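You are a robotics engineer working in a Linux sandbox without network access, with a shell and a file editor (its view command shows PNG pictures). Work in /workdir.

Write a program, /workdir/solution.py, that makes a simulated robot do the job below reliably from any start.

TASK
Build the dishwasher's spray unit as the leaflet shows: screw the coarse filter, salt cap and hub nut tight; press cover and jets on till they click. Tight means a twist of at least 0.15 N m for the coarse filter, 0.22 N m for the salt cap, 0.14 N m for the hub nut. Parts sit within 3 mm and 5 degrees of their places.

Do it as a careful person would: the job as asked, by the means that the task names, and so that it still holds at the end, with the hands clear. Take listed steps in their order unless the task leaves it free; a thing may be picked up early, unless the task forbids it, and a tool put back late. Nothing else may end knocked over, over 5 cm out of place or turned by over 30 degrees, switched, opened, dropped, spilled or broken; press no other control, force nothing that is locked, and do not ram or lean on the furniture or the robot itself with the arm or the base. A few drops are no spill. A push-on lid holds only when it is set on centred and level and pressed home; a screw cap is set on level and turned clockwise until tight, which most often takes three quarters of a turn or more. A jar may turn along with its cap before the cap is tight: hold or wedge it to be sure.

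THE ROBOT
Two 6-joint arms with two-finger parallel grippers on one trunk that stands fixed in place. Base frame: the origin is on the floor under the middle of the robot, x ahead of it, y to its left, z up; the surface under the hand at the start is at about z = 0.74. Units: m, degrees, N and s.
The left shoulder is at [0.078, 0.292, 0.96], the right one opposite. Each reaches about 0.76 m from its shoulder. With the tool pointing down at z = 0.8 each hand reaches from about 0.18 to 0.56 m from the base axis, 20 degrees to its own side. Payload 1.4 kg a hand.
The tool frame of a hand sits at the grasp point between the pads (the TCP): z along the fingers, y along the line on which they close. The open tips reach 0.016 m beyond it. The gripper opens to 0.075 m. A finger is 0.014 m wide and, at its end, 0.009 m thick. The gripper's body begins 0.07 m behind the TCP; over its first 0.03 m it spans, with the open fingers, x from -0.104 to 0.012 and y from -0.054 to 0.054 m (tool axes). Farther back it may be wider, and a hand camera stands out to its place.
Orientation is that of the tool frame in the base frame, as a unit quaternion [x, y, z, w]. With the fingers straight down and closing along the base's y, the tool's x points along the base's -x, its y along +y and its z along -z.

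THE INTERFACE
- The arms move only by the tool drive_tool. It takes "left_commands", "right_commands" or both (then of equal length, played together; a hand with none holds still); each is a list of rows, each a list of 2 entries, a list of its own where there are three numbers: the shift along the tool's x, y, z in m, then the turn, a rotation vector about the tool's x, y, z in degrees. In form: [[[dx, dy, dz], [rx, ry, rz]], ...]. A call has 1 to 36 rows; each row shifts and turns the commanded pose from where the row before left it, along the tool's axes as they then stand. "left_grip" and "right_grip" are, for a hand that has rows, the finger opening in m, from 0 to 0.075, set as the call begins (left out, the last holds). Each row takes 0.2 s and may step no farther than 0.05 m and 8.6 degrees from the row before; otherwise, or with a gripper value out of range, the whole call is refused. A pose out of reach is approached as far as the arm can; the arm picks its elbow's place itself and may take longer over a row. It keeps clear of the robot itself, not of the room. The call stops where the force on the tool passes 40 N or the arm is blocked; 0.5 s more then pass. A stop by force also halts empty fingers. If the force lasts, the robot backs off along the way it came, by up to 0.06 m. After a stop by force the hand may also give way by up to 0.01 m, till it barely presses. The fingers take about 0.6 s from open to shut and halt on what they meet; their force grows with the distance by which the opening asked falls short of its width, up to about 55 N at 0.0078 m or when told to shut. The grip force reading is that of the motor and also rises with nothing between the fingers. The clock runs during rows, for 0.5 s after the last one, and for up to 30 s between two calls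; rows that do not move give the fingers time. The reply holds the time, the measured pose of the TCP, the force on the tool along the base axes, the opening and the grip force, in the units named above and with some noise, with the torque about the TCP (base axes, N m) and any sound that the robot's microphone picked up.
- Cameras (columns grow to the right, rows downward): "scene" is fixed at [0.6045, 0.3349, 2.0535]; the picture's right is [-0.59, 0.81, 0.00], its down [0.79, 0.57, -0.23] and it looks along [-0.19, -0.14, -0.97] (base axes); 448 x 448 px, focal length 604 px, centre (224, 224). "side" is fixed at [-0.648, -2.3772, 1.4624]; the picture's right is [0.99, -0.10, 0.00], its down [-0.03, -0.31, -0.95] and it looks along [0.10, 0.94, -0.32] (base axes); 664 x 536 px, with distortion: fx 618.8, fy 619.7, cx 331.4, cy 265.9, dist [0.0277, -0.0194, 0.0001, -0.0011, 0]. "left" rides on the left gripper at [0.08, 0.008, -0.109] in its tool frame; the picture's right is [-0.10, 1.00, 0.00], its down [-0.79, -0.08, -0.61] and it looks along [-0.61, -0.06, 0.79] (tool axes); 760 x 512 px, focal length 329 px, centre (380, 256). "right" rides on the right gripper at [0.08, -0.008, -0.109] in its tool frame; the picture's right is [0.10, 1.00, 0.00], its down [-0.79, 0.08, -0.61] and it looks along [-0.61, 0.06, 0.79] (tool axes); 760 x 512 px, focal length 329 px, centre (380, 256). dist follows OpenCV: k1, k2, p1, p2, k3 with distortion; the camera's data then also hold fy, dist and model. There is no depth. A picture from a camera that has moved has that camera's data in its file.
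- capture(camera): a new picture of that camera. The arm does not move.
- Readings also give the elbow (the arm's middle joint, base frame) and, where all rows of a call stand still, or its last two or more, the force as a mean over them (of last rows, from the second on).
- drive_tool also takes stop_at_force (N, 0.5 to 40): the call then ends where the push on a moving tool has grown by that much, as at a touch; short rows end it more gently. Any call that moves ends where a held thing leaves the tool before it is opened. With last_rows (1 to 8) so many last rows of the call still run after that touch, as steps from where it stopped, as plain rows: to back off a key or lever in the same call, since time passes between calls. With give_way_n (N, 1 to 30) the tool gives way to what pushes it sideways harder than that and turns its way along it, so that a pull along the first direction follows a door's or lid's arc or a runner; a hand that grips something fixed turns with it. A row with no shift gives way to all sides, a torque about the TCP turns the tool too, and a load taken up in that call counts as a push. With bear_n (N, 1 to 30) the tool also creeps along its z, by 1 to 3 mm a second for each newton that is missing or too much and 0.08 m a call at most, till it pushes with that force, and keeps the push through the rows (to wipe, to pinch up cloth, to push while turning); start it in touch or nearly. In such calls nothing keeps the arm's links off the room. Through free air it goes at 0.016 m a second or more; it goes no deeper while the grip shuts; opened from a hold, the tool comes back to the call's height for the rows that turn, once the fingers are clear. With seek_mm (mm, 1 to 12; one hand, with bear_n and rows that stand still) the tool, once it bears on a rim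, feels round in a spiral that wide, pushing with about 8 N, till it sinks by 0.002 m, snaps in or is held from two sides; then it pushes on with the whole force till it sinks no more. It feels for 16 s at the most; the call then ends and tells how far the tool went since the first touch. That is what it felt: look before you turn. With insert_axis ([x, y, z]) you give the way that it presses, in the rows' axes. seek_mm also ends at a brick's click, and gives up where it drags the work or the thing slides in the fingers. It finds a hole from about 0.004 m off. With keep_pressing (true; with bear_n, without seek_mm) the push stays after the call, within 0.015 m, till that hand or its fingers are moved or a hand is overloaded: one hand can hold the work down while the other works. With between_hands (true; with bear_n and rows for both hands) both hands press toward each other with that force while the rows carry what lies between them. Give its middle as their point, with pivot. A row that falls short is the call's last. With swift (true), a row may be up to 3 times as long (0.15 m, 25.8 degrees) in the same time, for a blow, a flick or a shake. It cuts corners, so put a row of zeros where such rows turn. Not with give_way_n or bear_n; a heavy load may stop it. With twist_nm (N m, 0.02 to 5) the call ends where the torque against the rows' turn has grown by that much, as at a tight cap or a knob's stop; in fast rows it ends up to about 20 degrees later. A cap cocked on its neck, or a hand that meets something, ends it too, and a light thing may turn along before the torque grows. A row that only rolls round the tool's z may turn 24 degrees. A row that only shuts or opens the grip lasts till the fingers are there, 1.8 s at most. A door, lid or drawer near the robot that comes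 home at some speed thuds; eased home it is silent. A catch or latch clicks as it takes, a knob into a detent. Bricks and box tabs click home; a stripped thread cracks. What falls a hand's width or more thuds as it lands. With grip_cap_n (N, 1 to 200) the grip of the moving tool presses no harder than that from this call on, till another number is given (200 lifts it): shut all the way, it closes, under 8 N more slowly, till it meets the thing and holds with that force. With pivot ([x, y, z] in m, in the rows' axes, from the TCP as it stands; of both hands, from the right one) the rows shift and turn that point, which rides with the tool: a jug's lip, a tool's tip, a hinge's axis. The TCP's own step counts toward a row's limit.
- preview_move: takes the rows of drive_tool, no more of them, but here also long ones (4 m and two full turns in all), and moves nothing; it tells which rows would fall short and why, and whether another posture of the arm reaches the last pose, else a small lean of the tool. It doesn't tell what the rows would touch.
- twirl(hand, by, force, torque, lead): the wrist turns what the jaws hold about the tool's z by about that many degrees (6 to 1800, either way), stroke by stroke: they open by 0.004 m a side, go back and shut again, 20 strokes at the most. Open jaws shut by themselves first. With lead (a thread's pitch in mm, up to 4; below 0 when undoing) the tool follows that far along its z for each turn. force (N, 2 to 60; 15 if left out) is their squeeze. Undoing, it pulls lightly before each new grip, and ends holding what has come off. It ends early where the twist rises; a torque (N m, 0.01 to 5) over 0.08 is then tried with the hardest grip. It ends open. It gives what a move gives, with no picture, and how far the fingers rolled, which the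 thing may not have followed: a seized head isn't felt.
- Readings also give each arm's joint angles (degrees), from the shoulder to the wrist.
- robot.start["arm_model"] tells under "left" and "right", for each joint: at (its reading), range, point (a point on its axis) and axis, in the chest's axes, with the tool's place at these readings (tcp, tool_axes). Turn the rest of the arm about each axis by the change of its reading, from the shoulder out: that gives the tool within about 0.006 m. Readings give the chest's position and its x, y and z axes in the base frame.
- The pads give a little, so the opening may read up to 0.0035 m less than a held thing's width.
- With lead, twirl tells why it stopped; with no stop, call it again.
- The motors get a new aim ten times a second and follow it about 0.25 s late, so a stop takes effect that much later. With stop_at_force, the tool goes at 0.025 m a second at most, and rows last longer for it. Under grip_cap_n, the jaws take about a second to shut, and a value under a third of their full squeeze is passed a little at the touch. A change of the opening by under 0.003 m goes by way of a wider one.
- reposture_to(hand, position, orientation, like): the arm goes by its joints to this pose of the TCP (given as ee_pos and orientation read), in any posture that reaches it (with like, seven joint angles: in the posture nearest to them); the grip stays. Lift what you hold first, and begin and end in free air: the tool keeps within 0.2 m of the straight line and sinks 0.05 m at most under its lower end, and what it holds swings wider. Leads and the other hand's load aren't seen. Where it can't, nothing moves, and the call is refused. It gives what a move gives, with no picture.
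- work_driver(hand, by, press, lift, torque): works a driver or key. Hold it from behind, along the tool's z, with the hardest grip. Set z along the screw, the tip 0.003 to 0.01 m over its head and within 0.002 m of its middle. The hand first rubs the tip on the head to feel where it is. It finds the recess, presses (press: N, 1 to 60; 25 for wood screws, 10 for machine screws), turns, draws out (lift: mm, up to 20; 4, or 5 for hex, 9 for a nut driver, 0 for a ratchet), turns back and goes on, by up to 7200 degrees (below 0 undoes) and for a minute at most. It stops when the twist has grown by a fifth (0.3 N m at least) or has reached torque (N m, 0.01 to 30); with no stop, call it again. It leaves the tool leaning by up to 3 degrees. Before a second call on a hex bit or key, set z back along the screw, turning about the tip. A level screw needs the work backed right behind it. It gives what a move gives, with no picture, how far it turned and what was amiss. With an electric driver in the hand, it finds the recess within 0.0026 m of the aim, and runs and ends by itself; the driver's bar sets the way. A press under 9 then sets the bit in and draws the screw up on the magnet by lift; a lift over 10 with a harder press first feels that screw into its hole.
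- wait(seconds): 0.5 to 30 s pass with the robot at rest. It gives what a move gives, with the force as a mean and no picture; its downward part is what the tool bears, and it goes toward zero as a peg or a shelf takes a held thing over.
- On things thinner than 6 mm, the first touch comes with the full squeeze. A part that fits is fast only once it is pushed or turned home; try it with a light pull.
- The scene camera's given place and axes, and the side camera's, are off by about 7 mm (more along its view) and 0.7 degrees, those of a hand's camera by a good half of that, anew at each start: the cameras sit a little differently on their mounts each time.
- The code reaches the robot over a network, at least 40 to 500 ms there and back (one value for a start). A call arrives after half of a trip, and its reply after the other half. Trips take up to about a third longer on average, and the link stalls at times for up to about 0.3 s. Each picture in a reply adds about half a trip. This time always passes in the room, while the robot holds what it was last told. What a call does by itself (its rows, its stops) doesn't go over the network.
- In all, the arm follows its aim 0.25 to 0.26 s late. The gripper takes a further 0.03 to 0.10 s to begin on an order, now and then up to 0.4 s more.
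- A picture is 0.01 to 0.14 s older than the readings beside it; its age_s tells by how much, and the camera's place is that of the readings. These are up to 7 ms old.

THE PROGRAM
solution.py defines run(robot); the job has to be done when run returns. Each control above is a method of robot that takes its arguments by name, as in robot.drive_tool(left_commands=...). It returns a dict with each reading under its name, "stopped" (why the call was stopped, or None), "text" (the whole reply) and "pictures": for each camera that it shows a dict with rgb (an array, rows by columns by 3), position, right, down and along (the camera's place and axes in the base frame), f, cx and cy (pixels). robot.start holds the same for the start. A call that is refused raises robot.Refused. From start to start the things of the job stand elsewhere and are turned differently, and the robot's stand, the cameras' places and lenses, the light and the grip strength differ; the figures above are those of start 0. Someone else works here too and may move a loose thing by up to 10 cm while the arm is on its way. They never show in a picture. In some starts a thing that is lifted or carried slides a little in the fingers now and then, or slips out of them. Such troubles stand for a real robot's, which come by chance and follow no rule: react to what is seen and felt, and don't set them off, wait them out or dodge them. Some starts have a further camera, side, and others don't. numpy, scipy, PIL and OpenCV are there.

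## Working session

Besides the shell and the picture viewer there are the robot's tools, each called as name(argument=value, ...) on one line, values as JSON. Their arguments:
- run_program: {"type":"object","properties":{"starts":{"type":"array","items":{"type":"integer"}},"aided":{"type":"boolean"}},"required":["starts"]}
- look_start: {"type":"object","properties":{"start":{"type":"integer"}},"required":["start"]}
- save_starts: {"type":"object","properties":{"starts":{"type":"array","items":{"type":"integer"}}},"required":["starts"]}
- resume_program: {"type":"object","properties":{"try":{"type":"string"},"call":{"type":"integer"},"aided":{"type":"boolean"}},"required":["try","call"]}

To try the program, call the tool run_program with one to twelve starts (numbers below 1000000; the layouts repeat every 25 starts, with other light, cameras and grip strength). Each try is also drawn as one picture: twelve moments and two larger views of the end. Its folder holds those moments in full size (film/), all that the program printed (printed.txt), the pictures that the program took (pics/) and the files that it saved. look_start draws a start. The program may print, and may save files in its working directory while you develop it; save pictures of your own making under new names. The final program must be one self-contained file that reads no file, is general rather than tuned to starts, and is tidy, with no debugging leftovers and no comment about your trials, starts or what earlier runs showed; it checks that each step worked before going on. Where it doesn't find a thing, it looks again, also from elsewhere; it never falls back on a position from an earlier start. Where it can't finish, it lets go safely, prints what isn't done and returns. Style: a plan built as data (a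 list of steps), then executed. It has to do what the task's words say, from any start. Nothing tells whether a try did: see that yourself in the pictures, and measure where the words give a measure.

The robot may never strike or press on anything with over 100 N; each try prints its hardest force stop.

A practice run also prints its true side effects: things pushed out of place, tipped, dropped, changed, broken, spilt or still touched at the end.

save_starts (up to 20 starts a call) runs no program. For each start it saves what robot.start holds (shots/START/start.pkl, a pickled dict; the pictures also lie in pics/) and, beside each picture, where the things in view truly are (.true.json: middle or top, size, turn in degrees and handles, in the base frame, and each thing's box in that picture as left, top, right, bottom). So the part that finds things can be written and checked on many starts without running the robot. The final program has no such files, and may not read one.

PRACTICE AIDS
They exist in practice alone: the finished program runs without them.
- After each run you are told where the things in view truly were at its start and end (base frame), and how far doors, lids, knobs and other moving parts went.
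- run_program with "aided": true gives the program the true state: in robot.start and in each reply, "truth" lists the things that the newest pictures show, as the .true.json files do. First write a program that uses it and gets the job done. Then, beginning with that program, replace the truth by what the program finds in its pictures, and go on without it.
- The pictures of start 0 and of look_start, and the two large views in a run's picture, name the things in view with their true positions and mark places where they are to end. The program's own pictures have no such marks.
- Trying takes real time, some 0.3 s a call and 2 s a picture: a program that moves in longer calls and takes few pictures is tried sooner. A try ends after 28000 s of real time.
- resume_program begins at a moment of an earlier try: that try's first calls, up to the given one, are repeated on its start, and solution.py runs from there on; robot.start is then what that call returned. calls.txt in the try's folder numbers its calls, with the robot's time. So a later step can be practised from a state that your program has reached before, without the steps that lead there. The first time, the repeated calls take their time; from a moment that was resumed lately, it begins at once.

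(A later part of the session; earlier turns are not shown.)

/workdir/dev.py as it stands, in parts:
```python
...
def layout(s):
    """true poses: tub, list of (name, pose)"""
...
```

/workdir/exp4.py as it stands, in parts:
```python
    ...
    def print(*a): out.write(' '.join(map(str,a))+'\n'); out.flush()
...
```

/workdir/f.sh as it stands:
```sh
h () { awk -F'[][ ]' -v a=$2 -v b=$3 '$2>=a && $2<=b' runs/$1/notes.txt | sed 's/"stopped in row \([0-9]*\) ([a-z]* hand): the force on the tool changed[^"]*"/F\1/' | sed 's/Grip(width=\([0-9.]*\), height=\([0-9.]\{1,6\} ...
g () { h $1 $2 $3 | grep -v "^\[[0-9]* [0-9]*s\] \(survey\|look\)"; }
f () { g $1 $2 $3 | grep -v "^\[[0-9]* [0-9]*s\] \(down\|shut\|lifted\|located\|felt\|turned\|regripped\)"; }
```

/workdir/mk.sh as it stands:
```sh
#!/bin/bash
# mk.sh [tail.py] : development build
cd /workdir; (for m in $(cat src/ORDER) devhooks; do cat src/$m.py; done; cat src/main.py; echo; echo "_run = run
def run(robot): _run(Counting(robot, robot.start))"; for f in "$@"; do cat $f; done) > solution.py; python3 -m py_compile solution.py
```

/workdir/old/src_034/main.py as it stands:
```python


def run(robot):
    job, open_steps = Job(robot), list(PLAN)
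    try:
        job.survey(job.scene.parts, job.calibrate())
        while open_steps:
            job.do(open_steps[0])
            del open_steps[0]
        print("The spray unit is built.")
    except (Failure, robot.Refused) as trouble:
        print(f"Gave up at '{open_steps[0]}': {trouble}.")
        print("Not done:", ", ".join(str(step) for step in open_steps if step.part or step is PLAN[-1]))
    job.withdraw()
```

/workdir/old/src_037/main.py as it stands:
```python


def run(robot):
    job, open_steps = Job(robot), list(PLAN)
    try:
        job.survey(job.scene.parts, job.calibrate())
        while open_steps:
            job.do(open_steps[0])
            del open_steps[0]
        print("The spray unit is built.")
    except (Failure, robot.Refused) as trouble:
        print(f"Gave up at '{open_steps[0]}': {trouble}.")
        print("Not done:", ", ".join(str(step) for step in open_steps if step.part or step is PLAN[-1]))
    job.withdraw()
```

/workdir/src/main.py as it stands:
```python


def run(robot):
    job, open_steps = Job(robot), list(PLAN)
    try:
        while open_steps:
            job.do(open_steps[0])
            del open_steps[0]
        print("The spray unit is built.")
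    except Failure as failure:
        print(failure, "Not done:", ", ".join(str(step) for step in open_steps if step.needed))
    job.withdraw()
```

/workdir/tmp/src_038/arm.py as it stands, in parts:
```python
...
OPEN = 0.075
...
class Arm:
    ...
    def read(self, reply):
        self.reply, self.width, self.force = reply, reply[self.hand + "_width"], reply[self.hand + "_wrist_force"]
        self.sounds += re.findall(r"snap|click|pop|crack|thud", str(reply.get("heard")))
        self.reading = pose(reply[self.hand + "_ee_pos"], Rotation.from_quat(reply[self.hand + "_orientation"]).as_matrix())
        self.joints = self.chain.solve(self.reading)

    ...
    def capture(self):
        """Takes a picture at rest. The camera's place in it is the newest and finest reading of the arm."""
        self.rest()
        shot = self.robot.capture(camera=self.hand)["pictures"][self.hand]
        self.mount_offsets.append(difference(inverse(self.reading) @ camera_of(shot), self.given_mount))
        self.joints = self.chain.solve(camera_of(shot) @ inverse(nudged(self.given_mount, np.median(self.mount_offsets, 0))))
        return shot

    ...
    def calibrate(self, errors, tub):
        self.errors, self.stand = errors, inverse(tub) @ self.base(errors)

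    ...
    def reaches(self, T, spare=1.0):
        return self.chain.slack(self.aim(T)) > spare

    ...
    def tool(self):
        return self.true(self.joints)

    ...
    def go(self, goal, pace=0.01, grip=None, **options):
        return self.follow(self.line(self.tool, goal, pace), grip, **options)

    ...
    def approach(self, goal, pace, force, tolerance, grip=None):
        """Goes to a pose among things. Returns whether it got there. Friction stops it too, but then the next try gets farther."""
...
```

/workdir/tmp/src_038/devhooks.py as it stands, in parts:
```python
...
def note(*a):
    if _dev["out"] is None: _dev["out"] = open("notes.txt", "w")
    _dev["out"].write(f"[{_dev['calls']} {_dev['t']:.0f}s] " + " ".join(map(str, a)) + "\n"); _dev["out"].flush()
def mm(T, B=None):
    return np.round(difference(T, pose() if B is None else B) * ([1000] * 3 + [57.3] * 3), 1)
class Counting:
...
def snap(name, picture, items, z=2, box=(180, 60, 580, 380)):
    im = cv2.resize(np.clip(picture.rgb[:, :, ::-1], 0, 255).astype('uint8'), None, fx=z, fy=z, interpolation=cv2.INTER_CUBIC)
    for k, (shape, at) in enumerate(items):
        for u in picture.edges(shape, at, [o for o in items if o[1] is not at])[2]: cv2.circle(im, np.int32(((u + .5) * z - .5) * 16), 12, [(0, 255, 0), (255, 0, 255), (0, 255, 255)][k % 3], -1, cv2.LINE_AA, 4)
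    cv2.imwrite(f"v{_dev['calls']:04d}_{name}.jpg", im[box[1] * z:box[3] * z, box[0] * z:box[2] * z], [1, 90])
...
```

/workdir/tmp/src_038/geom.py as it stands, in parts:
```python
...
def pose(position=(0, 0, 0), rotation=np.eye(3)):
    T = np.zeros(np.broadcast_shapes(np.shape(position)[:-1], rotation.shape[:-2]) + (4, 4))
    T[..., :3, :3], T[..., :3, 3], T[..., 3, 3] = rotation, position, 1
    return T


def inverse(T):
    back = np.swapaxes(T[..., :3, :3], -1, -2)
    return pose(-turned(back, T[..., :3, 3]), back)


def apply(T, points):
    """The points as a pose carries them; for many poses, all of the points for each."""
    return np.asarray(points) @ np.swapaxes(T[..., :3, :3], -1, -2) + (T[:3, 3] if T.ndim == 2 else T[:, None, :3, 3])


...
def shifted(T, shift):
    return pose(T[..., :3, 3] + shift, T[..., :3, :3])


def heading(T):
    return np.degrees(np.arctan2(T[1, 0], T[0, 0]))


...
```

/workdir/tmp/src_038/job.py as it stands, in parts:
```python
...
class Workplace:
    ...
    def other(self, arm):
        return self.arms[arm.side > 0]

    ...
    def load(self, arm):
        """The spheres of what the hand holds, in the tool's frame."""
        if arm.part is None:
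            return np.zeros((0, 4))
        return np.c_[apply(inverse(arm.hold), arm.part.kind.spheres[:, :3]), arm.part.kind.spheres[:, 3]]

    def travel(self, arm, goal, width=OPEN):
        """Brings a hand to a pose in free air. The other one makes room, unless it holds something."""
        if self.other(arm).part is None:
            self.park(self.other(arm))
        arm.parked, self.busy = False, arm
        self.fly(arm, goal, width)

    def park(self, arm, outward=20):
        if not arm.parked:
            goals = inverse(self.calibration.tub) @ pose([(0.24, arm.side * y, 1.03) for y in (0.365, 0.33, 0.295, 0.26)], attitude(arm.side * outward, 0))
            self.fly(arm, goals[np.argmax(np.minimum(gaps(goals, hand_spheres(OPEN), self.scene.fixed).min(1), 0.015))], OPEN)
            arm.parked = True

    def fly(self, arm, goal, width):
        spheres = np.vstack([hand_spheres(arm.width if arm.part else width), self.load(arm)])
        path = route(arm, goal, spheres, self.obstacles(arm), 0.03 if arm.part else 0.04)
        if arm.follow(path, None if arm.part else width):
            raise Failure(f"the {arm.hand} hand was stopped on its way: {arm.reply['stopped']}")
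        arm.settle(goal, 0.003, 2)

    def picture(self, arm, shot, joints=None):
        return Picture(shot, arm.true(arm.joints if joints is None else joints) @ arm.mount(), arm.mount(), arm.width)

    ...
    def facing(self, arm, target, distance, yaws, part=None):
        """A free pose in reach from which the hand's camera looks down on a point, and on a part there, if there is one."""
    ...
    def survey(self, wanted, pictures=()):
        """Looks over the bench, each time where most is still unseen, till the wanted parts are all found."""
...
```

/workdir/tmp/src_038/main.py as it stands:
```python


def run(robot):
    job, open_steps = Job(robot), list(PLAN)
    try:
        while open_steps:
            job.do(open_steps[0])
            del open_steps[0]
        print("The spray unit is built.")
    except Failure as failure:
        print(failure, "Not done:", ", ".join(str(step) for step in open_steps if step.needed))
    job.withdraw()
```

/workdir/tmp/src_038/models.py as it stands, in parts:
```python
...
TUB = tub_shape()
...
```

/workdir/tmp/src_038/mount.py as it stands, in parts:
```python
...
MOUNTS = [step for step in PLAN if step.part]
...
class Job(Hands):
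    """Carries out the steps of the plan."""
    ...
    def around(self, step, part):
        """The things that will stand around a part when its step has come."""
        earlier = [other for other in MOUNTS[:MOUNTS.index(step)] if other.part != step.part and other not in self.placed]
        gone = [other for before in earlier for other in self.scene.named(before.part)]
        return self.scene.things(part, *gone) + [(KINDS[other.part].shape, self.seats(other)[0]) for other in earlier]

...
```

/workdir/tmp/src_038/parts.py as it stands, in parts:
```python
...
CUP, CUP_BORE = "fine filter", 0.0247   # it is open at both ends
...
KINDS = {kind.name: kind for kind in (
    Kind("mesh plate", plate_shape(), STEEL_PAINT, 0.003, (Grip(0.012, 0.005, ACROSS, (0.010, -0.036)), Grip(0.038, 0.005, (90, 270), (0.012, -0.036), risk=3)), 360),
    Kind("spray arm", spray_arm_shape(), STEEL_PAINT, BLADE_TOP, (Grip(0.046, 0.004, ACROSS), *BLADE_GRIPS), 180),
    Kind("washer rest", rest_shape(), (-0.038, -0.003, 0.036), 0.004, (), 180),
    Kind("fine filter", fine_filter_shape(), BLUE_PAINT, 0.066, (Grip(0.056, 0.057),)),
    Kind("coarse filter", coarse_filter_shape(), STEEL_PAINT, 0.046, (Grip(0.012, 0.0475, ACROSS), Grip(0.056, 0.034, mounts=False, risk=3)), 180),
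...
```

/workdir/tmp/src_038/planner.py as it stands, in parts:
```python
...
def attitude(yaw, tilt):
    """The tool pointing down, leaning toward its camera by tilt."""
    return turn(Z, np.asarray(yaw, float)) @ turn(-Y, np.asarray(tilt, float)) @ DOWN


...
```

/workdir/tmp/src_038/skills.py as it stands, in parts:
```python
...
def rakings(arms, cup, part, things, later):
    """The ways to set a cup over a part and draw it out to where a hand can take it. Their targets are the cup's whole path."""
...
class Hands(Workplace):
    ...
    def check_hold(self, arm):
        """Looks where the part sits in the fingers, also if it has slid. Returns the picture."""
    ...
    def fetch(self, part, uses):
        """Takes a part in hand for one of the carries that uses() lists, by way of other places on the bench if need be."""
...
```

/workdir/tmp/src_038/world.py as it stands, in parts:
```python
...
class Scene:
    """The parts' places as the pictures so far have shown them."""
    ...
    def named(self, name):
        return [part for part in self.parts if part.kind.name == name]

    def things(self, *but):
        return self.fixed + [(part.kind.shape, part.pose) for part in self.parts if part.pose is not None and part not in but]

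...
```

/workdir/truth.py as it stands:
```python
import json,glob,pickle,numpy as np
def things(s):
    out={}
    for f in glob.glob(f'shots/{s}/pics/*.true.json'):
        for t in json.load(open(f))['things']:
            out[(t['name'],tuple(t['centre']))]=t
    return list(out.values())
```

View /workdir/tmp/a.png

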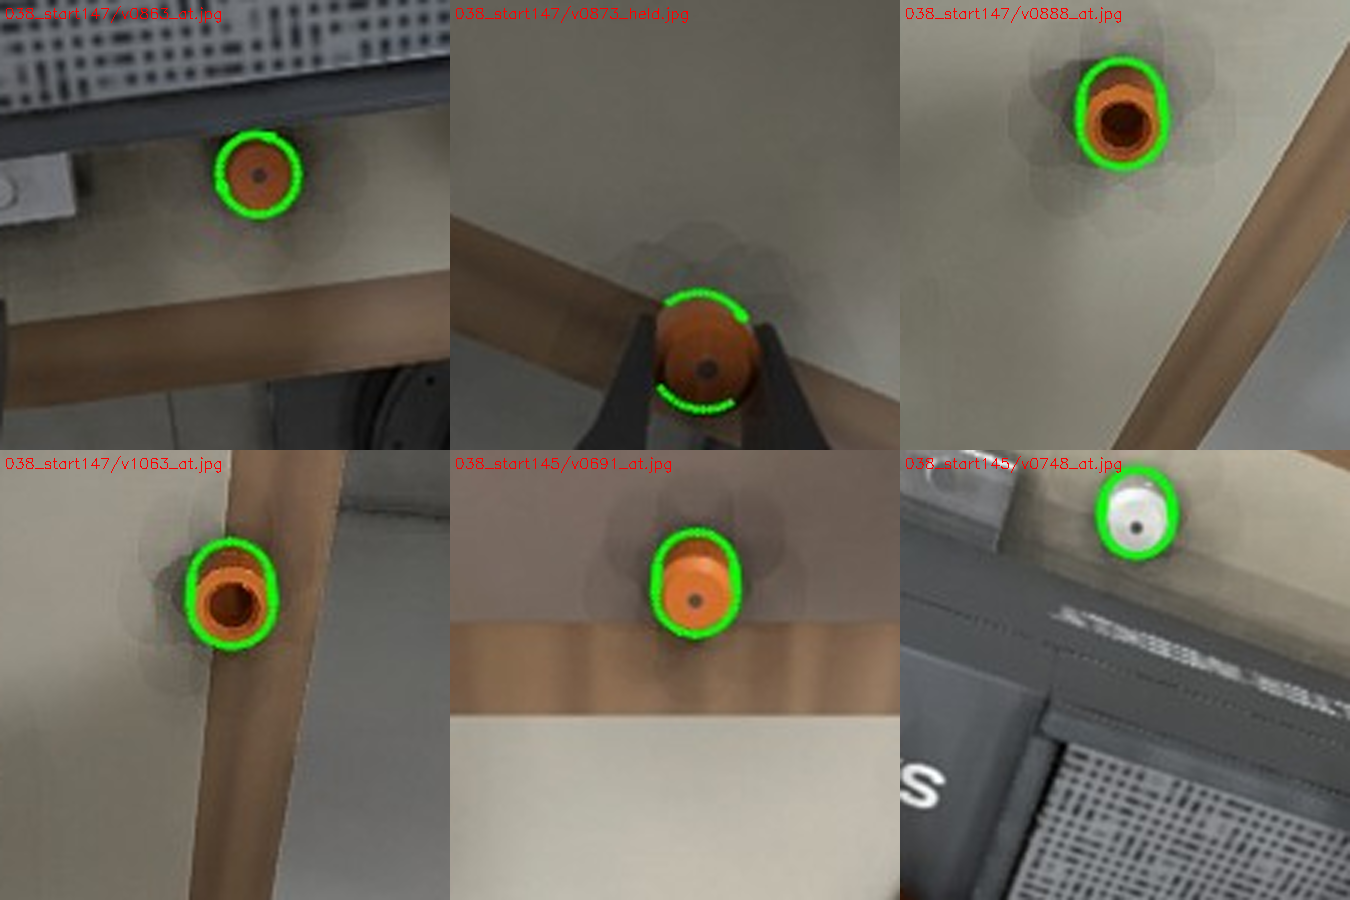

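```bash
cd /workdir; . f.sh; for r in runs/03[678]_start*; do if grep -q "rake " $r/notes.txt; then echo "## $r"; grep -B4 -A3 "\] rake " $r/notes.txt | grep "rake\|=====\|FAIL\|in hand" | sed 's/Grip(width=\([0-9.]*\), height=\([0-9.]\{1,6\}\)[0-9]*.*xy=\(([^)]*)\).*roll=\([-0-9]*\)[^)]*)/w\1 h\2 \3 r\4/' | cut -c1-140 | head -14; fi; done
```

```text
## runs/036_start104
[203 398s] in hand 0.92 87 / 0.93 88 [-0.9 -0.1  0.5  0.1 -0.2  0. ] [-1.  -0.1  0.7  0.2 -0.3 -0. ]
[205 403s] rake True [-111.   53.   69.] [-0.5 -0.3 -0.3 -0.   0.5  0.2] [-0.5, 0.1, -0.4]
[206 407s] rake True [-111.   53.   24.] [-0.2 -0.4 -0.3  0.   0.3  0.1] [-0.3, 0.1, 0.0]
[207 408s] rake True [-111.   53.    9.] [-0.2  0.4  0.4 -0.2 -0.2  0.2] [-0.3, 0.9, 1.2]
[211 412s] rake True [-111.   53.    9.] [-0.8  0.3  0.1  0.3  0.5 -0.3] [-0.4, 0.6, -0.1]
[216 418s] rake True [-111.   78.    9.] [-0.7  1.   0.1  0.3  0.1 -0. ] [-1.1, 1.2, 0.1]
[221 424s] rake True [-111.  103.    9.] [ 1.  -1.9  0.5 -0.3 -0.2 -0. ] [0.0, -0.2, 3.4]
[224 428s] rake True [-111.  128.    9.] [-0.4  0.6  0.7  0.2 -0.2 -0. ] [-0.5, -0.3, 2.4]
[228 434s] rake True [-111.  153.    9.] [-0.6  0.6  0.2 -0.1  0.2 -0. ] [0.1, -0.3, 0.0]
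[231 438s] rake True [-111.  178.    9.] [ 0.4 -0.4  0.7 -0.4 -0.1  0.2] [1.1, -0.4, 0.8]
[233 441s] rake True [-111.  203.    9.] [-0.4  0.7 -0.6  0.4 -0.  -0. ] [1.3, -0.1, -0.5]
[235 446s] rake True [-68. 228.   9.] [-0.   0.9 -0.3 -0.1  0.3  0.1] [-0.3, -1.0, -0.5]
[240 453s] in hand 0.93 88 / 0.93 88 [-0.1 -0.   0.2 -0.1 -0.  -0. ] [-0.1  0.   0.2 -0.1 -0.  -0. ]
[264 496s] in hand 0.94 87 / 0.95 88 [-1.   0.   0.6 -0.1 -0.3 -0. ] [-1.2  0.   0.8 -0.1 -0.4 -0. ]
## runs/036_start108
[215 405s] in hand 0.95 87 / 0.95 87 [-1.2 -0.1  0.2 -0.1 -0.  -0. ] [-1.2 -0.   0.3 -0.1 -0.  -0. ]
[218 411s] rake True [107. -30.  69.] [-0.7  0.4 -0.8  0.1  0.2 -0.3] [-1.7, 0.5, -1.2]
[220 415s] rake True [107. -30.  24.] [-0.6 -0.  -0.7 -0.1  0.2 -0.1] [4.0, -2.7, -1.2]
[221 417s] rake True [107. -30.   9.] [ 0.5 -0.5 -0.4  0.1  0.1  0.2] [-0.5, -0.4, -0.5]
[222 418s] rake True [108. -30.   9.] [ 0.2 -0.4 -0.5 -0.1 -0.  -0.1] [1.5, -0.8, -0.2]
[225 421s] rake True [123. -30.   9.] [ 0.3 -0.4  0.2  0.1 -0.1 -0.1] [-2.2, 1.5, 0.0]
[227 424s] rake True [144. -17.   9.] [0.2 0.2 0.1 0.1 0.3 0. ] [-1.8, -0.1, -0.8]
[233 434s] in hand 0.97 88 / 0.97 88 [ 0.1  0.1 -0.3 -0.1 -0.1 -0. ] [ 0.1  0.1 -0.4 -0.1 -0.1  0. ]
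## runs/036_start120
[276 593s] in hand 0.93 92 / 0.93 91 [-1.2 -0.2 -0.1  0.1 -0.3 -0. ] [-1.2 -0.2 -0.1  0.1 -0.3 -0. ]
[279 599s] rake True [106. -33.  69.] [ 0.2 -0.2  0.1 -0.1  0.1 -0.1] [1.7, -0.9, 0.3]
[281 603s] rake True [106. -33.  24.] [ 0.3  0.3  0.7 -0.2  0.2  0. ] [-2.9, 0.2, -0.8]
[284 606s] rake True [106. -33.   9.] [-0.7 -0.4 -0.4  0.2  0.2  0. ] [0.2, -0.4, -0.1]
[288 610s] rake True [107. -33.   9.] [-0.5 -0.4 -1.6  0.3  0.1  0.1] [-1.3, 0.5, -0.5]
[292 614s] rake True [133. -48.   9.] [ 0.3 -0.3  0.1 -0.1  0.1  0. ] [0.7, -1.4, 0.1]
[294 617s] rake True [154. -35.   9.] [-0.8  0.3 -0.8  0.2  0.1 -0.1] [-1.5, 0.1, -0.7]
[299 627s] in hand 0.91 89 / 0.91 89 [ 0.1  0.  -0.4 -0.  -0.1 -0. ] [ 0.1  0.  -0.5 -0.  -0.1  0. ]
## runs/038_start125
[207 372s] in hand 0.95 96 / 0.95 95 [-1.2 -0.1 -0.6 -0.1 -0.5 -0. ] [-1.1 -0.1 -0.7 -0.1 -0.5 -0. ]
[209 378s] rake True [-109.   40.   69.] [ 0.4  0.1 -0.5 -0.2  0.4  0. ] [-1.2, -0.2, -0.6]
[212 383s] rake True [-109.   40.   24.] [ 0.9  0.1 -0.1 -0.   0.4 -0.2] [-3.6, 0.0, -0.9]
[215 386s] rake True [-109.   40.    9.] [-0.5  0.6  0.6 -0.1 -0.1  0.2] [2.6, -2.4, -1.0]
[216 387s] rake True [-112.   39.    9.] [ 0.5  0.7  0.  -0.  -0.   0.1] [0.6, 0.3, 0.1]
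[218 390s] rake True [-112.   67.    9.] [ 0.5 -0.6  0.2  0.1 -0.   0.1] [0.6, 0.2, -1.3]
[219 393s] rake True [-112.   94.    9.] [-0.9  0.4 -0.5  0.1  0.3  0.1] [0.2, -0.3, -1.6]
[221 396s] rake True [-112.  122.    9.] [-1.  -0.  -0.8 -0.2 -0.1  0.1] [0.2, -0.3, -0.2]
[222 398s] rake True [-112.  149.    9.] [-0.2 -0.4  0.3 -0.2  0.1 -0.4] [0.1, -0.4, -1.5]
[227 404s] rake True [-112.  177.    9.] [ 0.2 -0.2 -0.   0.2 -0.1 -0.2] [0.7, 1.1, 0.1]
[229 407s] rake True [-112.  204.    9.] [-0.1  1.   0.3  0.2  0.1  0.2] [-0.7, -0.7, -0.6]
[232 412s] rake True [-68. 229.   9.] [-0.2  0.  -0.3 -0.2  0.1 -0.3] [-0.5, 1.4, -0.7]
[237 422s] in hand 0.94 94 / 0.94 94 [ 0.   0.  -0.1  0.1 -0.  -0. ] [ 0.   0.  -0.1  0.1 -0.  -0. ]
## runs/038_start129
[202 422s] in hand 0.96 89 / 0.95 88 [-1.3  0.2  0.5 -0.3 -0.2  0. ] [-1.4  0.3  0.7 -0.4 -0.2  0. ]
[203 427s] rake True [-111.   50.   69.] [0.5 0.3 0.5 0.  0.2 0.3] [0.1, 0.8, 0.1]
[204 430s] rake True [-111.   50.   24.] [ 0.1 -0.6 -0.1 -0.2 -0.3 -0.1] [0.0, -0.4, 0.4]
[205 432s] rake True [-111.   50.    9.] [-0.2  0.2  1.6 -0.1  0.3  0.1] [0.0, 0.7, 1.0]
[207 433s] rake True [-111.   50.    9.] [-0.4  0.5  0.8  0.1  0.2 -0.2] [0.4, -1.1, 3.0]
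[213 440s] rake True [-111.   75.    9.] [-1.2  1.   0.3  0.4  0.4  0. ] [-1.5, 0.7, -1.6]
[220 448s] rake True [-111.  100.    9.] [ 1.8 -1.3  0.9 -0.3 -0.3  0.1] [0.9, -0.4, 5.2]
[225 454s] rake True [-111.  125.    9.] [ 0.1 -1.   0.6 -0.7  0.1 -0.1] [-0.2, -3.3, 4.1]
[228 458s] rake False [-111.  150.    9.] [ 0.3  4.   1.6  1.1 -0.1 -0. ] [1.8, -1.6, 7.9]
[228 458s] FAILURE make room on the bench the cup is held up 
[233 470s] in hand 0.93 86 / 0.94 87 [-3.   0.3  0.1 -0.4 -2.8 -0. ] [-3.3  0.5  0.3 -0.6 -2.9 -0. ]
[256 519s] in hand 0.92 86 / 0.92 86 [-0.3 -0.   0.2 -0.1 -0.3 -0. ] [-0.4 -0.   0.3 -0.1 -0.3 -0. ]
[259 526s] rake True [-112.   51.   69.] [-0.1  0.8 -0.9  0.4  0.1 -0. ] [-0.8, 1.0, -0.3]
[261 530s] rake True [-112.   51.   24.] [-0.1 -0.1 -0.1 -0.  -0.  -0. ] [-1.1, 1.2, -0.1]
## runs/038_start131
[157 299s] in hand 0.95 86 / 0.96 88 [-1.1  0.   0.9 -0.  -0.1 -0. ] [-1.4 -0.   1.9 -0.1 -0.1  0. ]
[158 303s] rake True [-111.   56.   69.] [ 0.1 -0.6 -2.  -0.  -0.   0.2] [-0.2, -0.2, 0.6]
[161 308s] rake True [-111.   56.   24.] [ 0.3  0.  -0.4  0.  -0.  -0. ] [-0.3, 0.2, -1.4]
[167 314s] rake True [-111.   56.    9.] [ 1.2 -1.2  1.9 -0.6 -0.5 -0.3] [1.7, 0.4, 7.4]
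[173 319s] rake True [-111.   56.    9.] [ 1.7 -0.5  1.7 -0.5 -0.6  0.1] [0.4, 0.1, 12.5]
[177 326s] rake False [-111.   83.    9.] [ 4.6 -8.8  0.9 -2.5 -0.6 -0.1] [-0.4, -3.9, 5.8]
[177 326s] FAILURE make room on the bench the cup is held up 
[182 338s] in hand 0.96 88 / 0.96 89 [-0.4  0.   1.1 -0.1 -0.   0. ] [-0.6  0.1  1.4 -0.2 -0.1 -0. ]
## runs/038_start135
[674 1268s] in hand 0.98 92 / 0.97 90 [ 0.2 -0.1 -0.6 -0.  -0.2 -0. ] [ 0.3 -0.1 -0.8  0.  -0.2 -0. ]
[675 1273s] rake True [-112.   38.   69.] [ 0.4  0.4 -0.3 -0.  -0.2 -0.4] [-0.4, -0.1, 1.1]
[679 1279s] rake True [-112.   38.   24.] [-0.2  0.1  0.1  0.1  0.1  0.1] [-0.8, 0.5, 0.0]
[686 1287s] rake True [-112.   38.    9.] [ 0.1 -0.2  2.8 -0.2 -0.1  0.1] [0.4, 6.0, 29.2]
[692 1292s] rake True [-111.   38.    9.] [-0.7 -0.2  2.5 -0.4  0.3  0.1] [-1.9, 9.0, 34.2]
[697 1302s] rake False [-111.   66.    9.] [  7.5 -12.8   0.5  -2.6  -1.6   0.8] [-2.9, -10.2, 18.5]
[697 1302s] FAILURE make room on the bench the cup is held up 
[703 1316s] in hand 0.92 86 / 0.92 86 [ 0.2  0.  -0.1 -0.   0.1  0. ] [ 0.3  0.  -0.2 -0.   0.1  0. ]
[724 1363s] in hand 0.96 89 / 0.96 89 [-1.1 -0.1  0.3  0.  -0.   0. ] [-1.2 -0.1  0.5  0.  -0.1 -0. ]
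[725 1367s] rake True [-112.   38.   69.] [-0.1  0.2 -1.2 -0.  -0.1 -0.1] [-1.2, 1.7, -0.4]
[726 1371s] rake True [-112.   38.   24.] [-0.4 -0.8  0.2 -0.1 -0.2  0.1] [0.6, 0.1, 0.6]
[733 1379s] rake True [-112.   38.    9.] [-1.9  0.6  3.1 -0.1  0.6 -0.1] [-1.6, 8.4, 30.0]
[736 1382s] rake False [-111.   38.    9.] [-5.9  1.1  7.9 -0.2  1.7 -0.1] [0.2, 0.5, 0.7]
[736 1382s] FAILURE make room on the bench the cup is held up 
## runs/038_start145
[187 416s] in hand 0.93 90 / 0.94 90 [-1.9 -0.3 -0.8  0.1 -0.4  0. ] [-1.8 -0.3 -0.9  0.1 -0.4  0. ]
[189 422s] rake True [106. -33.  69.] [-0.1 -0.6  1.8  0.1 -0.2 -0.1] [-3.0, 2.1, -1.4]
[190 425s] rake True [106. -33.  24.] [0.1 0.  0.4 0.  0.  0. ] [0.4, -0.7, 0.9]
[191 427s] rake True [106. -33.   9.] [-0.1  0.6 -0.1  0.2  0.1  0.1] [1.1, -0.8, -0.2]
[192 428s] rake True [107. -33.   9.] [-0.3  0.1 -1.1 -0.1  0.1  0.1] [-2.9, 1.4, 0.2]
[193 430s] rake True [120. -26.   9.] [-0.4  0.7  0.7 -0.   0.1 -0.2] [-2.9, 1.0, -0.1]
[195 433s] rake True [145. -26.   9.] [-0.3 -0.2  0.5  0.1  0.  -0.1] [-3.8, 3.4, 0.7]
[200 444s] in hand 0.92 88 / 0.92 88 [ 0.2  0.1 -0.6  0.  -0.1  0. ] [ 0.2  0.1 -0.7 -0.  -0.1  0. ]
```

```bash
cd /workdir; . f.sh; g 038_start135 640 900 | grep -v "approach" | cut -c1-150 | head -70; cat > an60.py <<'E'
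from dev import *
for r,c in (('038_start135',674),('038_start131',157),('038_start129',202),('036_start104',203),('038_start125',207)):
    d=pickle.load(open(f'runs/{r}/look_{c:04d}.pkl','rb')); tool=d['camera']@inverse(d['mount'])
    S=Scene(inverse(d['tub']))
    print(r,d['hand'],'tub',d['tub'][:2,3],heading(d['tub']),'tool x',tool[:3,0],'z',tool[:3,2])
    print([(p.kind.name,np.round(T[:2,3]*1000)) for p,T in zip(S.parts,d['poses']) if T is not None and T[0,3]<-0.07])
E
python3 an60.py
```

```text
[641 1195s] down [-0.2  0.1  0.3 -0.1 -0.  -0.1]
[642 1197s] shut 0.0114 34.8 [-0.3  0.1  0.3 -0.1 -0.  -0.1]
[643 1199s] lifted 0.0114 [0. 0. 0.] []
[647 1211s] in hand 0.60 105 / 0.58 102 [-0.2  1.  -0.4 -0.4 -0.2  0. ] [-0.1  1.  -0.5 -0.4 -0.3  0. ]
[647 1211s] base 1.00 13 [-0.3 -0.6  0.1  0.1 -0.  -0. ]
[651 1218s] presented [ 0.1  0.3 25.4 -0.1 -0.   0. ]
[652 1219s] felt 0.001 [-0.4  0.1 -0.8  0.   0.3 -0.1] [0.1, -0.1, -0.2]
[653 1222s] lowered 8 [F10] [ 0.5 -0.5  0.7  0.1  0.2 -0.1] [0.0, 0.0, -0.6]
[658 1227s] base 0.79 107 [ 0.2  0.1 -0.4  0.1 -0.2  0.2]
[658 1227s] mounted 0.85 67 [-0.   0.8 -0.6 -0.2  1.6 -0.4]
[658 1227s] ===== fine filter 15.2 left w0.056 h0.057 (0, 0) r0 tilt 7 0 [133.    1.2   0.    0.   -0.   72. ] [[-112.   38.    9.]
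[662 1248s] located fine filter [-0.9  0.4 -0.  -0.   0.   0. ]
[669 1258s] down [-0.2  0.4 -0.2 -0.1  0.1  0.2]
[670 1259s] shut 0.0545 31.8 [ 0.   0.2  0.3  0.1 -0.1 -0.2]
[671 1261s] lifted 0.0545 [0. 0. 0.] []
[674 1268s] in hand 0.98 92 / 0.97 90 [ 0.2 -0.1 -0.6 -0.  -0.2 -0. ] [ 0.3 -0.1 -0.8  0.  -0.2 -0. ]
[675 1273s] rake True [-112.   38.   69.] [ 0.4  0.4 -0.3 -0.  -0.2 -0.4] [-0.4, -0.1, 1.1]
[679 1279s] rake True [-112.   38.   24.] [-0.2  0.1  0.1  0.1  0.1  0.1] [-0.8, 0.5, 0.0]
[686 1287s] rake True [-112.   38.    9.] [ 0.1 -0.2  2.8 -0.2 -0.1  0.1] [0.4, 6.0, 29.2]
[692 1292s] rake True [-111.   38.    9.] [-0.7 -0.2  2.5 -0.4  0.3  0.1] [-1.9, 9.0, 34.2]
[697 1302s] rake False [-111.   66.    9.] [  7.5 -12.8   0.5  -2.6  -1.6   0.8] [-2.9, -10.2, 18.5]
[697 1302s] FAILURE make room on the bench the cup is held up 
[703 1316s] in hand 0.92 86 / 0.92 86 [ 0.2  0.  -0.1 -0.   0.1  0. ] [ 0.3  0.  -0.2 -0.   0.1  0. ]
[705 1320s] aside [F6] [-0.5 -1.  -0.4 -0.1  0.3 -0.4]
[709 1326s] ===== fine filter 14.9 left w0.056 h0.057 (0, 0) r0 tilt 7 0 [-51.3 279.    0.    0.    0.   17.6] [[-112.   38.    9.]
[713 1343s] located fine filter [-0.9  0.2 -0.  -0.   0.   0. ]
[718 1351s] down [ 0.3 -0.1 -0.  -0.   0.1 -0. ]
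[719 1352s] shut 0.0542 32.1 [ 0.2  0.4  0.  -0.  -0.  -0. ]
[720 1354s] lifted 0.0542 [0. 0. 0.] []
[724 1363s] in hand 0.96 89 / 0.96 89 [-1.1 -0.1  0.3  0.  -0.   0. ] [-1.2 -0.1  0.5  0.  -0.1 -0. ]
[725 1367s] rake True [-112.   38.   69.] [-0.1  0.2 -1.2 -0.  -0.1 -0.1] [-1.2, 1.7, -0.4]
[726 1371s] rake True [-112.   38.   24.] [-0.4 -0.8  0.2 -0.1 -0.2  0.1] [0.6, 0.1, 0.6]
[733 1379s] rake True [-112.   38.    9.] [-1.9  0.6  3.1 -0.1  0.6 -0.1] [-1.6, 8.4, 30.0]
[736 1382s] STOP stopped in row 2 (left hand): the force on the tool passed its limit at 42 N (the readings are from after the stop); the commanded po
[736 1382s] rake False [-111.   38.    9.] [-5.9  1.1  7.9 -0.2  1.7 -0.1] [0.2, 0.5, 0.7]
[736 1382s] FAILURE make room on the bench the cup is held up 
[740 1393s] in hand 0.95 88 / 0.95 88 [-0.  -0.   0.  -0.1 -0.   0. ] [-0.  -0.   0.1 -0.1 -0.   0. ]
[742 1397s] aside ['stops so far: 1, the hardest at 42 N', F6] [-0.3 -0.8 -0.5 -0.  -0.1 -0.1]
[746 1404s] ===== fine filter 14.9 left w0.056 h0.057 (0, 0) r0 tilt 7 0 [-51.1 279.2   0.    0.    0.   -6.1] [[-112.   38.    9.]
[749 1421s] located fine filter [-0.5 -1.1 -0.  -0.   0.   0. ]
[752 1427s] down [-0.3 -0.3  0.9 -0.2  0.4 -0.1]
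[753 1428s] shut 0.0541 32.6 [-0.7 -0.3 -0.3 -0.2  0.4 -0. ]
[754 1430s] lifted 0.0541 [0. 0. 0.] ['stops so far: 1, the hardest at 42 N']
[758 1440s] in hand 0.90 83 / 0.91 84 [-0.1 -0.1  0.6  0.   0.2  0. ] [-0.2 -0.1  0.8  0.   0.2 -0. ]
[760 1445s] rake True [-112.   38.   69.] [-0.4  0.3 -0.   0.  -0.1  0.4] [0.3, 0.5, -0.5]
[763 1450s] rake True [-112.   38.   24.] [ 0.8  0.4 -0.3  0.1 -0.1  0.1] [0.9, -1.3, -0.6]
[770 1458s] rake True [-112.   38.    9.] [-0.6  0.4  3.1 -0.2  0.6  0. ] [-1.7, 7.9, 29.0]
[776 1463s] rake True [-111.   38.    9.] [-2.   0.8  2.6  0.2  1.  -0. ] [-2.0, 10.0, 38.1]
[782 1476s] rake False [-111.   66.    9.] [ 9.  -9.6  0.1 -2.1 -1.7  2.1] [-2.7, -11.1, 17.5]
[782 1476s] FAILURE make room on the bench the cup is held up 
[789 1490s] in hand 0.92 85 / 0.93 85 [ 1.7  0.2  0.2 -0.2  1.5  0. ] [ 1.7  0.3  0.3 -0.4  1.6 -0. ]
[791 1495s] aside ['stops so far: 1, the hardest at 42 N', F7] [-0.4 -1.1 -0.5 -0.1  0.  -0. ]
[812 1544s] ===== fine filter 6.0 left w0.056 h0.057 (0, 0) r0 tilt 7 0 [-55.1 279.6   0.   -0.    0.  -30. ] [[-112.  106.    9.]
[815 1567s] located fine filter [ 2.7 -0.1 -0.   0.   0.  -0. ]
[820 1574s] down [ 0.5  0.2 -0.   0.1  0.   0.1]
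[821 1576s] shut 0.0543 32.7 [-0.1  0.5 -0.1  0.  -0.1 -0.1]
[822 1578s] lifted 0.0543 [0. 0. 0.] ['stops so far: 1, the hardest at 42 N']
[825 1586s] in hand 0.92 84 / 0.92 84 [-0.4 -0.1 -0.2 -0.1  0.1  0. ] [-0.3 -0.1 -0.2 -0.1  0.1  0. ]
[826 1591s] rake True [-112.  106.   69.] [-0.   0.6  0.5 -0.2 -0.1 -0. ] [-0.3, -1.0, 1.4]
[827 1594s] rake True [-112.  106.   24.] [-0.4 -0.3  0.1  0.2  0.1  0.2] [0.1, 0.5, 0.8]
[834 1603s] STOP stopped in row 2 (left hand): the force on the tool passed its limit at 42 N (the readings are from after the stop); the commanded po
[834 1603s] rake False [-112.  106.    9.] [-5.   0.4  8.3 -0.6  1.6 -0.2] [-1.1, 0.2, 2.6]
[834 1603s] FAILURE make room on the bench the cup is held up 
[838 1614s] in hand 0.91 83 / 0.92 84 [-0.1  0.1  0.2 -0.1 -0.  -0. ] [-0.1  0.2  0.3 -0.2 -0.   0. ]
[840 1617s] aside ['stops so far: 2, the hardest at 42 N', F5] [-1.2  0.3  0.2  0.   0.1  0. ]
[844 1624s] ===== fine filter 6.2 left w0.056 h0.057 (0, 0) r0 tilt 7 0 [-52.  280.3   0.    0.    0.  -54. ] [[-112.  106.    9.]
[847 1642s] located fine filter [-0.2 -1.7 -0.   0.   0.   0. ]
[850 1648s] down [-0.3 -0.4  0.7 -0.  -0.3 -0.5]
[851 1649s] shut 0.0547 32.3 [-2.   0.3 -0.2  0.1  0.3 -0.2]
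[852 1651s] lifted 0.0547 [0. 0. 0.] ['stops so far: 2, the hardest at 42 N']
038_start135 left tub [0.31 0.09] 0.1558294638518117 tool x [-0.91 -0.4   0.12] z [-0.11 -0.05 -0.99]
[('orange jet', array([ -85., -128.])), ('orange jet', array([-127.,   38.]))]
038_start131 left tub [0.31 0.09] 0.1279349866649306 tool x [-0.91 -0.41 -0.  ] z [ 0. -0. -1.]
[('orange jet', array([-101.,   56.])), ('white jet', array([ -71., -326.]))]
038_start129 left tub [0.31 0.04] 0.22459731669384436 tool x [-0.98 -0.21 -0.  ] z [ 0. -0. -1.]
[('orange jet', array([-97.,  54.])), ('white jet', array([ -99., -232.])), ('white jet', array([-106.,  -16.]))]
036_start104 left tub [0.31 0.04] 0.06467559435221659 tool x [-0.98 -0.2  -0.  ] z [ 0.01 -0.01 -1.  ]
[('orange jet', array([-97.,  55.])), ('white jet', array([ -99., -233.])), ('white jet', array([-107.,  -15.]))]
038_start125 left tub [0.36 0.18] 0.2274367028940622 tool x [-0.88  0.4  -0.25] z [ 0.23 -0.1  -0.97]
[('orange jet', array([-94.,  42.]))]
```

```bash
cd /workdir; cat exp15.py | head -40; cat wp.py; cat wpa.sh; python3 - <<'E'
from dev import *
for s in range(25):
    tub,parts=layout(s)
    print(s,np.round(tub[:2,3],2),round(heading(tub)),[(n,tuple(np.round(apply(inverse(tub),T[:3,3])[:2]*1000).astype(int).tolist())) for n,T in parts if n in KINDS and apply(inverse(tub),T[:3,3])[0]<-0.07 and -0.14<apply(inverse(tub),T[:3,3])[1]<0.18])
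E
```

```text
def rel_of(arm, seat): return np.round((arm.held - seat)[:3, 3] @ np.c_[unit(arm.tool[:3, 0] * (1, 1, 0)), arm.tool[:3, 1], Z] * 1000, 1)

def jet_probe(w):
    w.survey(w.scene.parts, w.calibrate())
    for s in PLAN[:8]:
        if s.part: w.placed[s] = object()
    for step in PLAN[8:12]: w.do(step)
    spray = w.scene.named('spray arm')[0]
    n = 0
    for st in PLAN[12:16]:
        for tries in range(4):
            try:
                parts = [p for p in w.scene.named(st.part) if p.loose]; w.survey(parts)
                part = min(parts, key=lambda part: np.linalg.norm(part.pose[:3, 3] - w.seats(st)[0, :3, 3]))
                carry = w.fetch(part, lambda: w.mounts(st, part)); break
            except Failure as f:
                note("FAILURE", f)
                for a in w.arms: w.recover(a)
        arm, spot = carry.arm, inverse(w.base(st)[1]) @ shifted(carry.target, -0.003 * Z); helper = w.other(arm)
        def see(base, seat, name=None):
            pic = w.picture(arm, w.look(arm)); others = [(arm.part.kind.shape, arm.held)] + w.obstacles(arm)[-1:] + w.scene.things(spray)[:1]
            fits = [pic.fit(spray.kind.shape, base @ pose(rotation=turn(Z, float(a))), spread(0.7, (2, 2, 2)), others, reach=8) for a in (0, -3, 3)]
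            sp = max(fits, key=lambda f: f.count)
            peg = apply(sp.pose, (*st.xy, st.seat)); axes = np.c_[unit(arm.tool[:3, 0] * (1, 1, 0)), arm.tool[:3, 1], Z] * 1000
            if name: snap(name, pic, [(arm.part.kind.shape, arm.held), (spray.kind.shape, sp.pose)], 2, (280, 130, 480, 280))
            return '<%.2f yaw %.1f peg%s jet%s>' % (sp.share, wrap(heading(sp.pose) - heading(base)), np.round((peg - seat[:3, 3]) @ axes, 1), rel_of(arm, seat))
        for k in range(12):
            variant = n % 3; n += 1
            seat = w.present(arm, st, spot); base = w.base(st)[1]
            def at(h): return shifted(seat, (5 + h) / 1000 * Z) @ arm.hold
            arm.sounds.clear(); log = [rel_of(arm, seat)]
            helper.read(arm.reply); h0 = helper.tool
            def state(tag):
                helper.read(arm.reply); log.append('%s%s%s h%s' % (tag, '!' * clicked(arm.sounds), rel_of(arm, seat), mm(helper.tool, h0)[:3]))
            if variant == 0:
                arm.push(0.007, 8); state('P8')
            else:
                goal = at(-6 if variant == 1 else -11)
                arm.go(goal, 0.003); state('go')
                for radius in 0.001, 0.002:
from an8 import *
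def note(*a): pass
import dev; dev.note=note
MIX=int(os.environ.get('MIX',0))
SEED=int(os.environ.get('SEED',0))
def job(s):
    r=R(); r.start=pickle.load(open(f'shots/{s}/start.pkl','rb')); tub,parts=layout(s)
    if tub is None: tub=pose((.41,.185,.74),turn(Z,float(TUB19)))
    own=tub
    if MIX:
        tub=layout((s+MIX)%25)[0]
        if tub is None: tub=pose((.41,.185,.74),turn(Z,float(TUB19)))
    w=Job(r); w.calibration.place=np.r_[tub[:2,3],heading(tub)]
    rng=np.random.default_rng(s*100+SEED)
    for a in w.arms: a.calibrate(rng.normal(size=len(Arm.DOUBT))*Arm.DOUBT*(SEED>0),tub)
    S=w.scene=Scene(inverse(tub))
    for n,T in parts:
        free=[p for p in S.named(n) if p.pose is None]
        if free: free[0].pose=inverse(own)@T
    return w
TUB19=-0.4
def draw_top(w,title='',sc=700,tools=()):
    tub=w.calibration.tub; im=np.full((int(.55*sc),int(1.1*sc),3),235,np.uint8)
    def px(P): return np.c_[(.55-P[...,1].ravel())*sc,(.65-P[...,0].ravel())*sc]
    cv2.rectangle(im,tuple(np.int32(px(np.array([.168,.43,0]))[0])),tuple(np.int32(px(np.array([0,-.43,0]))[0])),(90,90,90),-1)
    for shape,at in w.scene.things():
        if shape is TRUNK: continue
        T=tub@at; col=(0,0,0)
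        for p in w.scene.parts:
            if p.pose is at: col={'orange jet':(0,120,255),'drain valve':(0,0,255),'salt cap':(0,160,0),'hub nut':(255,0,0),'fine filter':(255,120,0),'white jet':(200,0,200),'pump cover':(200,0,200)}.get(p.kind.name,(80,80,80))
        for lo,hi in shape.boxes:
            P=apply(T,[(lo[0],lo[1],0),(hi[0],lo[1],0),(hi[0],hi[1],0),(lo[0],hi[1],0)]); cv2.polylines(im,[np.int32(px(P))],True,col,1,cv2.LINE_AA)
        for x,y,_,r,lo,hi in shape.tubes: cv2.circle(im,tuple(np.int32(px(apply(T,(x,y,0)))[0])),int(r*sc+.5),col,1 if r>.017 else -1,cv2.LINE_AA)
    return cv2.putText(im,title,(4,18),0,.6,(0,0,200),2)
def tag(c,direct,step=None): return '%s%.0f'%(c.arm.hand[0].upper() if direct else c.arm.hand[0],c.cost)+('r%d'%c.grip.roll if c.grip.roll else '')+('t%.0f'%np.degrees(np.arccos(-c.hold[2,2])) if c.hold[2,2]>-.9 or c.swing and c.hold[2,2]>-.99 else '')+('s%d'%c.swing if 0<c.swing<195 else '')+('P' if c.grip in BLADE_GRIPS else '')+('W' if c.grip.width==.038 else '')+('a%d'%(c.grip.xy[0]*1000) if c.grip.xy[0] and not c.grip.yaws else '')+('h' if c.grip.risk in(5,8,10,19,11,13,22) and not c.grip.yaws and c.grip.height>.008 else '')
def pk(w,part,c): row.append('>'+part.kind.name.split()[0]+':'+tag(c,False)); c.arm.part=part
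def la(w,arm,target): arm.part.pose=target; arm.part=None
def rk(w,cup,part,uses):
    c=w.fetch(cup,uses); c.arm.part=None; row.append('RAKE %s %s '%(np.round(part.pose[:2,3]*1000),np.round(c.target[:,:2,3]*1000).tolist())); part.pose=trailing(c.target[:,:3,3],part); cup.pose=None; c.arm.part,c.arm.grip,c.arm.hold=cup,c.grip,c.hold; w.put_down(c.arm)
row=[]
Job.pick=pk; Job.lay_aside=la; Job.rake=rk; Job.turn_blade=lambda w,g,*a:(w.spin(g),row.append("TURN%.0f"%g)); Job.survey=lambda *a:None
if __name__=='__main__':
  for s in map(int,sys.argv[1:]):
    w=job(s); row=[]; t=time.process_time()
    for p in w.scene.parts:
        if p.pose is None and p.kind.grips: p.pose=pose((.15,-.33,0))
    for step in PLAN:
        if step.action=='make_room': row.append('['); w.make_room(step); row.append(']')
        if not step.part: continue
        parts=[p for p in w.scene.named(step.part) if p.loose and p.pose is not None]
        part=min(parts,key=lambda part: np.linalg.norm(part.pose[:3,3]-w.seats(step)[0,:3,3]))
        try:
            h=NO_CARRY if step.base=='tub' else w.pair(step,part)
            if h.cost>8 and step.base!='tub': row.append('H%.0f'%h.cost)
            c=w.fetch(part,lambda:w.mounts(step,part,helper=h)); row.pop()
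            if len(tag(c,True))>2: row.append(step.part.split()[0]+':'+tag(c,True))
        except Failure as f: row.append('FAIL '+step.part+str(np.round(part.pose[:2,3]*1000)))
        part.pose,part.loose,w.placed[step]=w.seats(step)[0],False,part
    print(s,'%.0fs'%(time.process_time()-t),' '.join(row),flush=True)
(python3 wp.py $(seq 0 12) > tmp/w0.txt 2>&1 &  python3 wp.py $(seq 13 24) > tmp/w1.txt 2>&1; wait); cat tmp/w0.txt tmp/w1.txt
0 [0.36 0.18] 0 [('orange jet', (-93, 42))]
1 [0.36 0.18] 0 []
2 [0.31 0.18] 0 []
3 [0.46 0.08] 0 [('white jet', (-125, -20))]
4 [0.31 0.03] 0 [('orange jet', (-97, 55)), ('white jet', (-106, -15))]
5 [0.36 0.13] 0 [('orange jet', (-83, 47))]
6 [0.31 0.08] 0 [('orange jet', (-101, 55))]
7 [0.41 0.08] 0 []
8 [0.41 0.18] 0 []
9 [0.41 0.13] 0 [('orange jet', (-92, 57))]
10 [0.31 0.08] 0 [('orange jet', (-85, -128)), ('orange jet', (-127, 39))]
11 [0.41 0.08] 0 []
12 [0.41 0.08] 0 []
13 [0.31 0.18] 0 []
14 [0.41 0.13] 0 [('orange jet', (-84, -32))]
15 [0.41 0.08] 0 [('drain valve', (-99, -132))]
16 [0.46 0.13] 0 [('orange jet', (-112, -124))]
17 [0.41 0.18] 0 [('orange jet', (-91, 13))]
18 [0.31 0.08] 0 []Traceback (most recent call last):
  File "<stdin>", line 4, in <module>
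TypeError: 'NoneType' object is not subscriptable
```

```bash
cd /workdir; cat > exp16.py <<'E'
def run(robot):
    w = Job(Counting(robot, robot.start))
    w.survey(w.scene.parts, w.calibrate())
    cup = w.scene.named(CUP)[0]
    part = min((p for p in w.scene.named("orange jet")), key=lambda p: np.linalg.norm(p.pose[:2, 3] - (-0.11, 0.05)))
    step = next(s for s in MOUNTS if s.part == "orange jet")
    carry = w.fetch(cup, lambda: rakings(w.arms, cup, part, w.scene.things(part, cup), w.around(step, part)))
    arm = carry.arm; other = w.other(arm)
    note("part", mm(part.pose), arm.hand)
    w.travel(arm, shifted(carry.target[0], 0.11 * Z) @ arm.hold)
    w.check_hold(arm)
    first = True
    for x, y in (-112, 106), (-112, 140), (-112, -30), (-106, 106), (-112, 180):
        at = lambda z: pose(np.array([x, y, z]) / 1000, carry.target[0, :3, :3]) @ arm.hold
        arm.go(at(40), 0.01); arm.approach(at(30), 0.005, 10, 0.001)
        for z in 24, 18, 14, 10, 6, 2:
            arm.go(at(z), 0.003, stop_at_force=12); arm.read(arm.robot.wait(seconds=0.5))
            note("probe", x, y, z, mm(arm.held)[:3], arm.force, arm.reply[arm.hand + "_moment"], arm.reply["stopped"], np.round(arm.joints))
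            if arm.force[2] > 9: break
        pic = w.picture(arm, arm.capture()); snap("p%d" % y, pic, [(cup.kind.shape, arm.held), (TUB, pose())], 1, (0, 0, 760, 512))
        if first:
            first = False
            view = w.facing(other, np.array([-0.11, 0.09, 0.03]), 0.2, range(0, 360, 15))
            for tilt, yaw in (45, 270), (45, 90):
                T = pose(np.array([-0.09, -0.12, 0.17]), attitude(yaw, tilt))
                if other.reaches(T):
                    other.parked = False; w.fly(other, T, OPEN); pic = w.picture(other, other.capture()); snap("other%d" % yaw, pic, [], 1, (0, 0, 760, 512))
            w.park(other)
        arm.go(shifted(arm.tool, 0.02 * Z), 0.01)
E
./mk.sh exp16.py
```

```text
(no output)
```

run_program(starts=[135])

```text
start 135: the program ran to its end; ended at 224 s after 127 calls; force stops 0; side effects: sp fine is still touched; picture: runs/039_start135/film.png
truly, at the start (base frame, m): drain valve middle [0.285, -0.24, 0.751], turned -15.0 degrees; mesh plate middle [0.34, 0.334, 0.749], turned 161.0 degrees; fine filter middle [0.441, 0.086, 0.773], turned -139.0 degrees; salt seal middle [0.308, -0.109, 0.756], turned -92.0 degrees; bearing washer middle [0.305, -0.183, 0.757], turned -92.0 degrees; spray arm middle [0.51, 0.322, 0.749], turned -92.0 degrees; pump cover middle [0.194, -0.176, 0.748], turned 90.0 degrees; coarse filter middle [0.498, -0.097, 0.768], turned -112.0 degrees; salt cap middle [0.505, -0.229, 0.75], turned -172.0 degrees; hub nut middle [0.444, -0.305, 0.749], turned 99.0 degrees; orange jet middle [0.225, -0.043, 0.748], turned -107.0 degrees; orange jet middle [0.183, 0.124, 0.748], turned -26.0 degrees; white jet middle [0.379, -0.054, 0.746], turned 158.0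 degrees; white jet middle [0.391, -0.206, 0.746], turned 88.0 degrees; crumb catcher middle [0.26, -0.325, 0.765], turned -90.0 degrees; trap body middle [0.368, -0.375, 0.779], turned 80.0 degrees
truly, at the end (base frame, m): drain valve middle [0.285, -0.24, 0.751], turned -15.0 degrees; mesh plate middle [0.34, 0.334, 0.749], turned 161.0 degrees; fine filter middle [0.197, 0.265, 0.797], turned 172.0 degrees; salt seal middle [0.308, -0.109, 0.756], turned -92.0 degrees; bearing washer middle [0.305, -0.183, 0.757], turned -92.0 degrees; spray arm middle [0.51, 0.322, 0.749], turned -92.0 degrees; pump cover middle [0.194, -0.176, 0.748], turned 90.0 degrees; coarse filter middle [0.498, -0.097, 0.768], turned -112.0 degrees; salt cap middle [0.505, -0.229, 0.75], turned -172.0 degrees; hub nut middle [0.444, -0.305, 0.749], turned 99.0 degrees; orange jet middle [0.183, 0.124, 0.748], turned -26.0 degrees; white jet middle [0.379, -0.054, 0.746], turned 158.0 degrees; white jet middle [0.391, -0.206, 0.746], turned 88.0 degrees; trap bottom middle [0.26, -0.415, 0.768], turned -78.0 degrees; crumb catcher middle [0.26, -0.325, 0.765], turned -90.0 degrees; trap body middle [0.368, -0.375, 0.779], turned 80.0 degrees
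```

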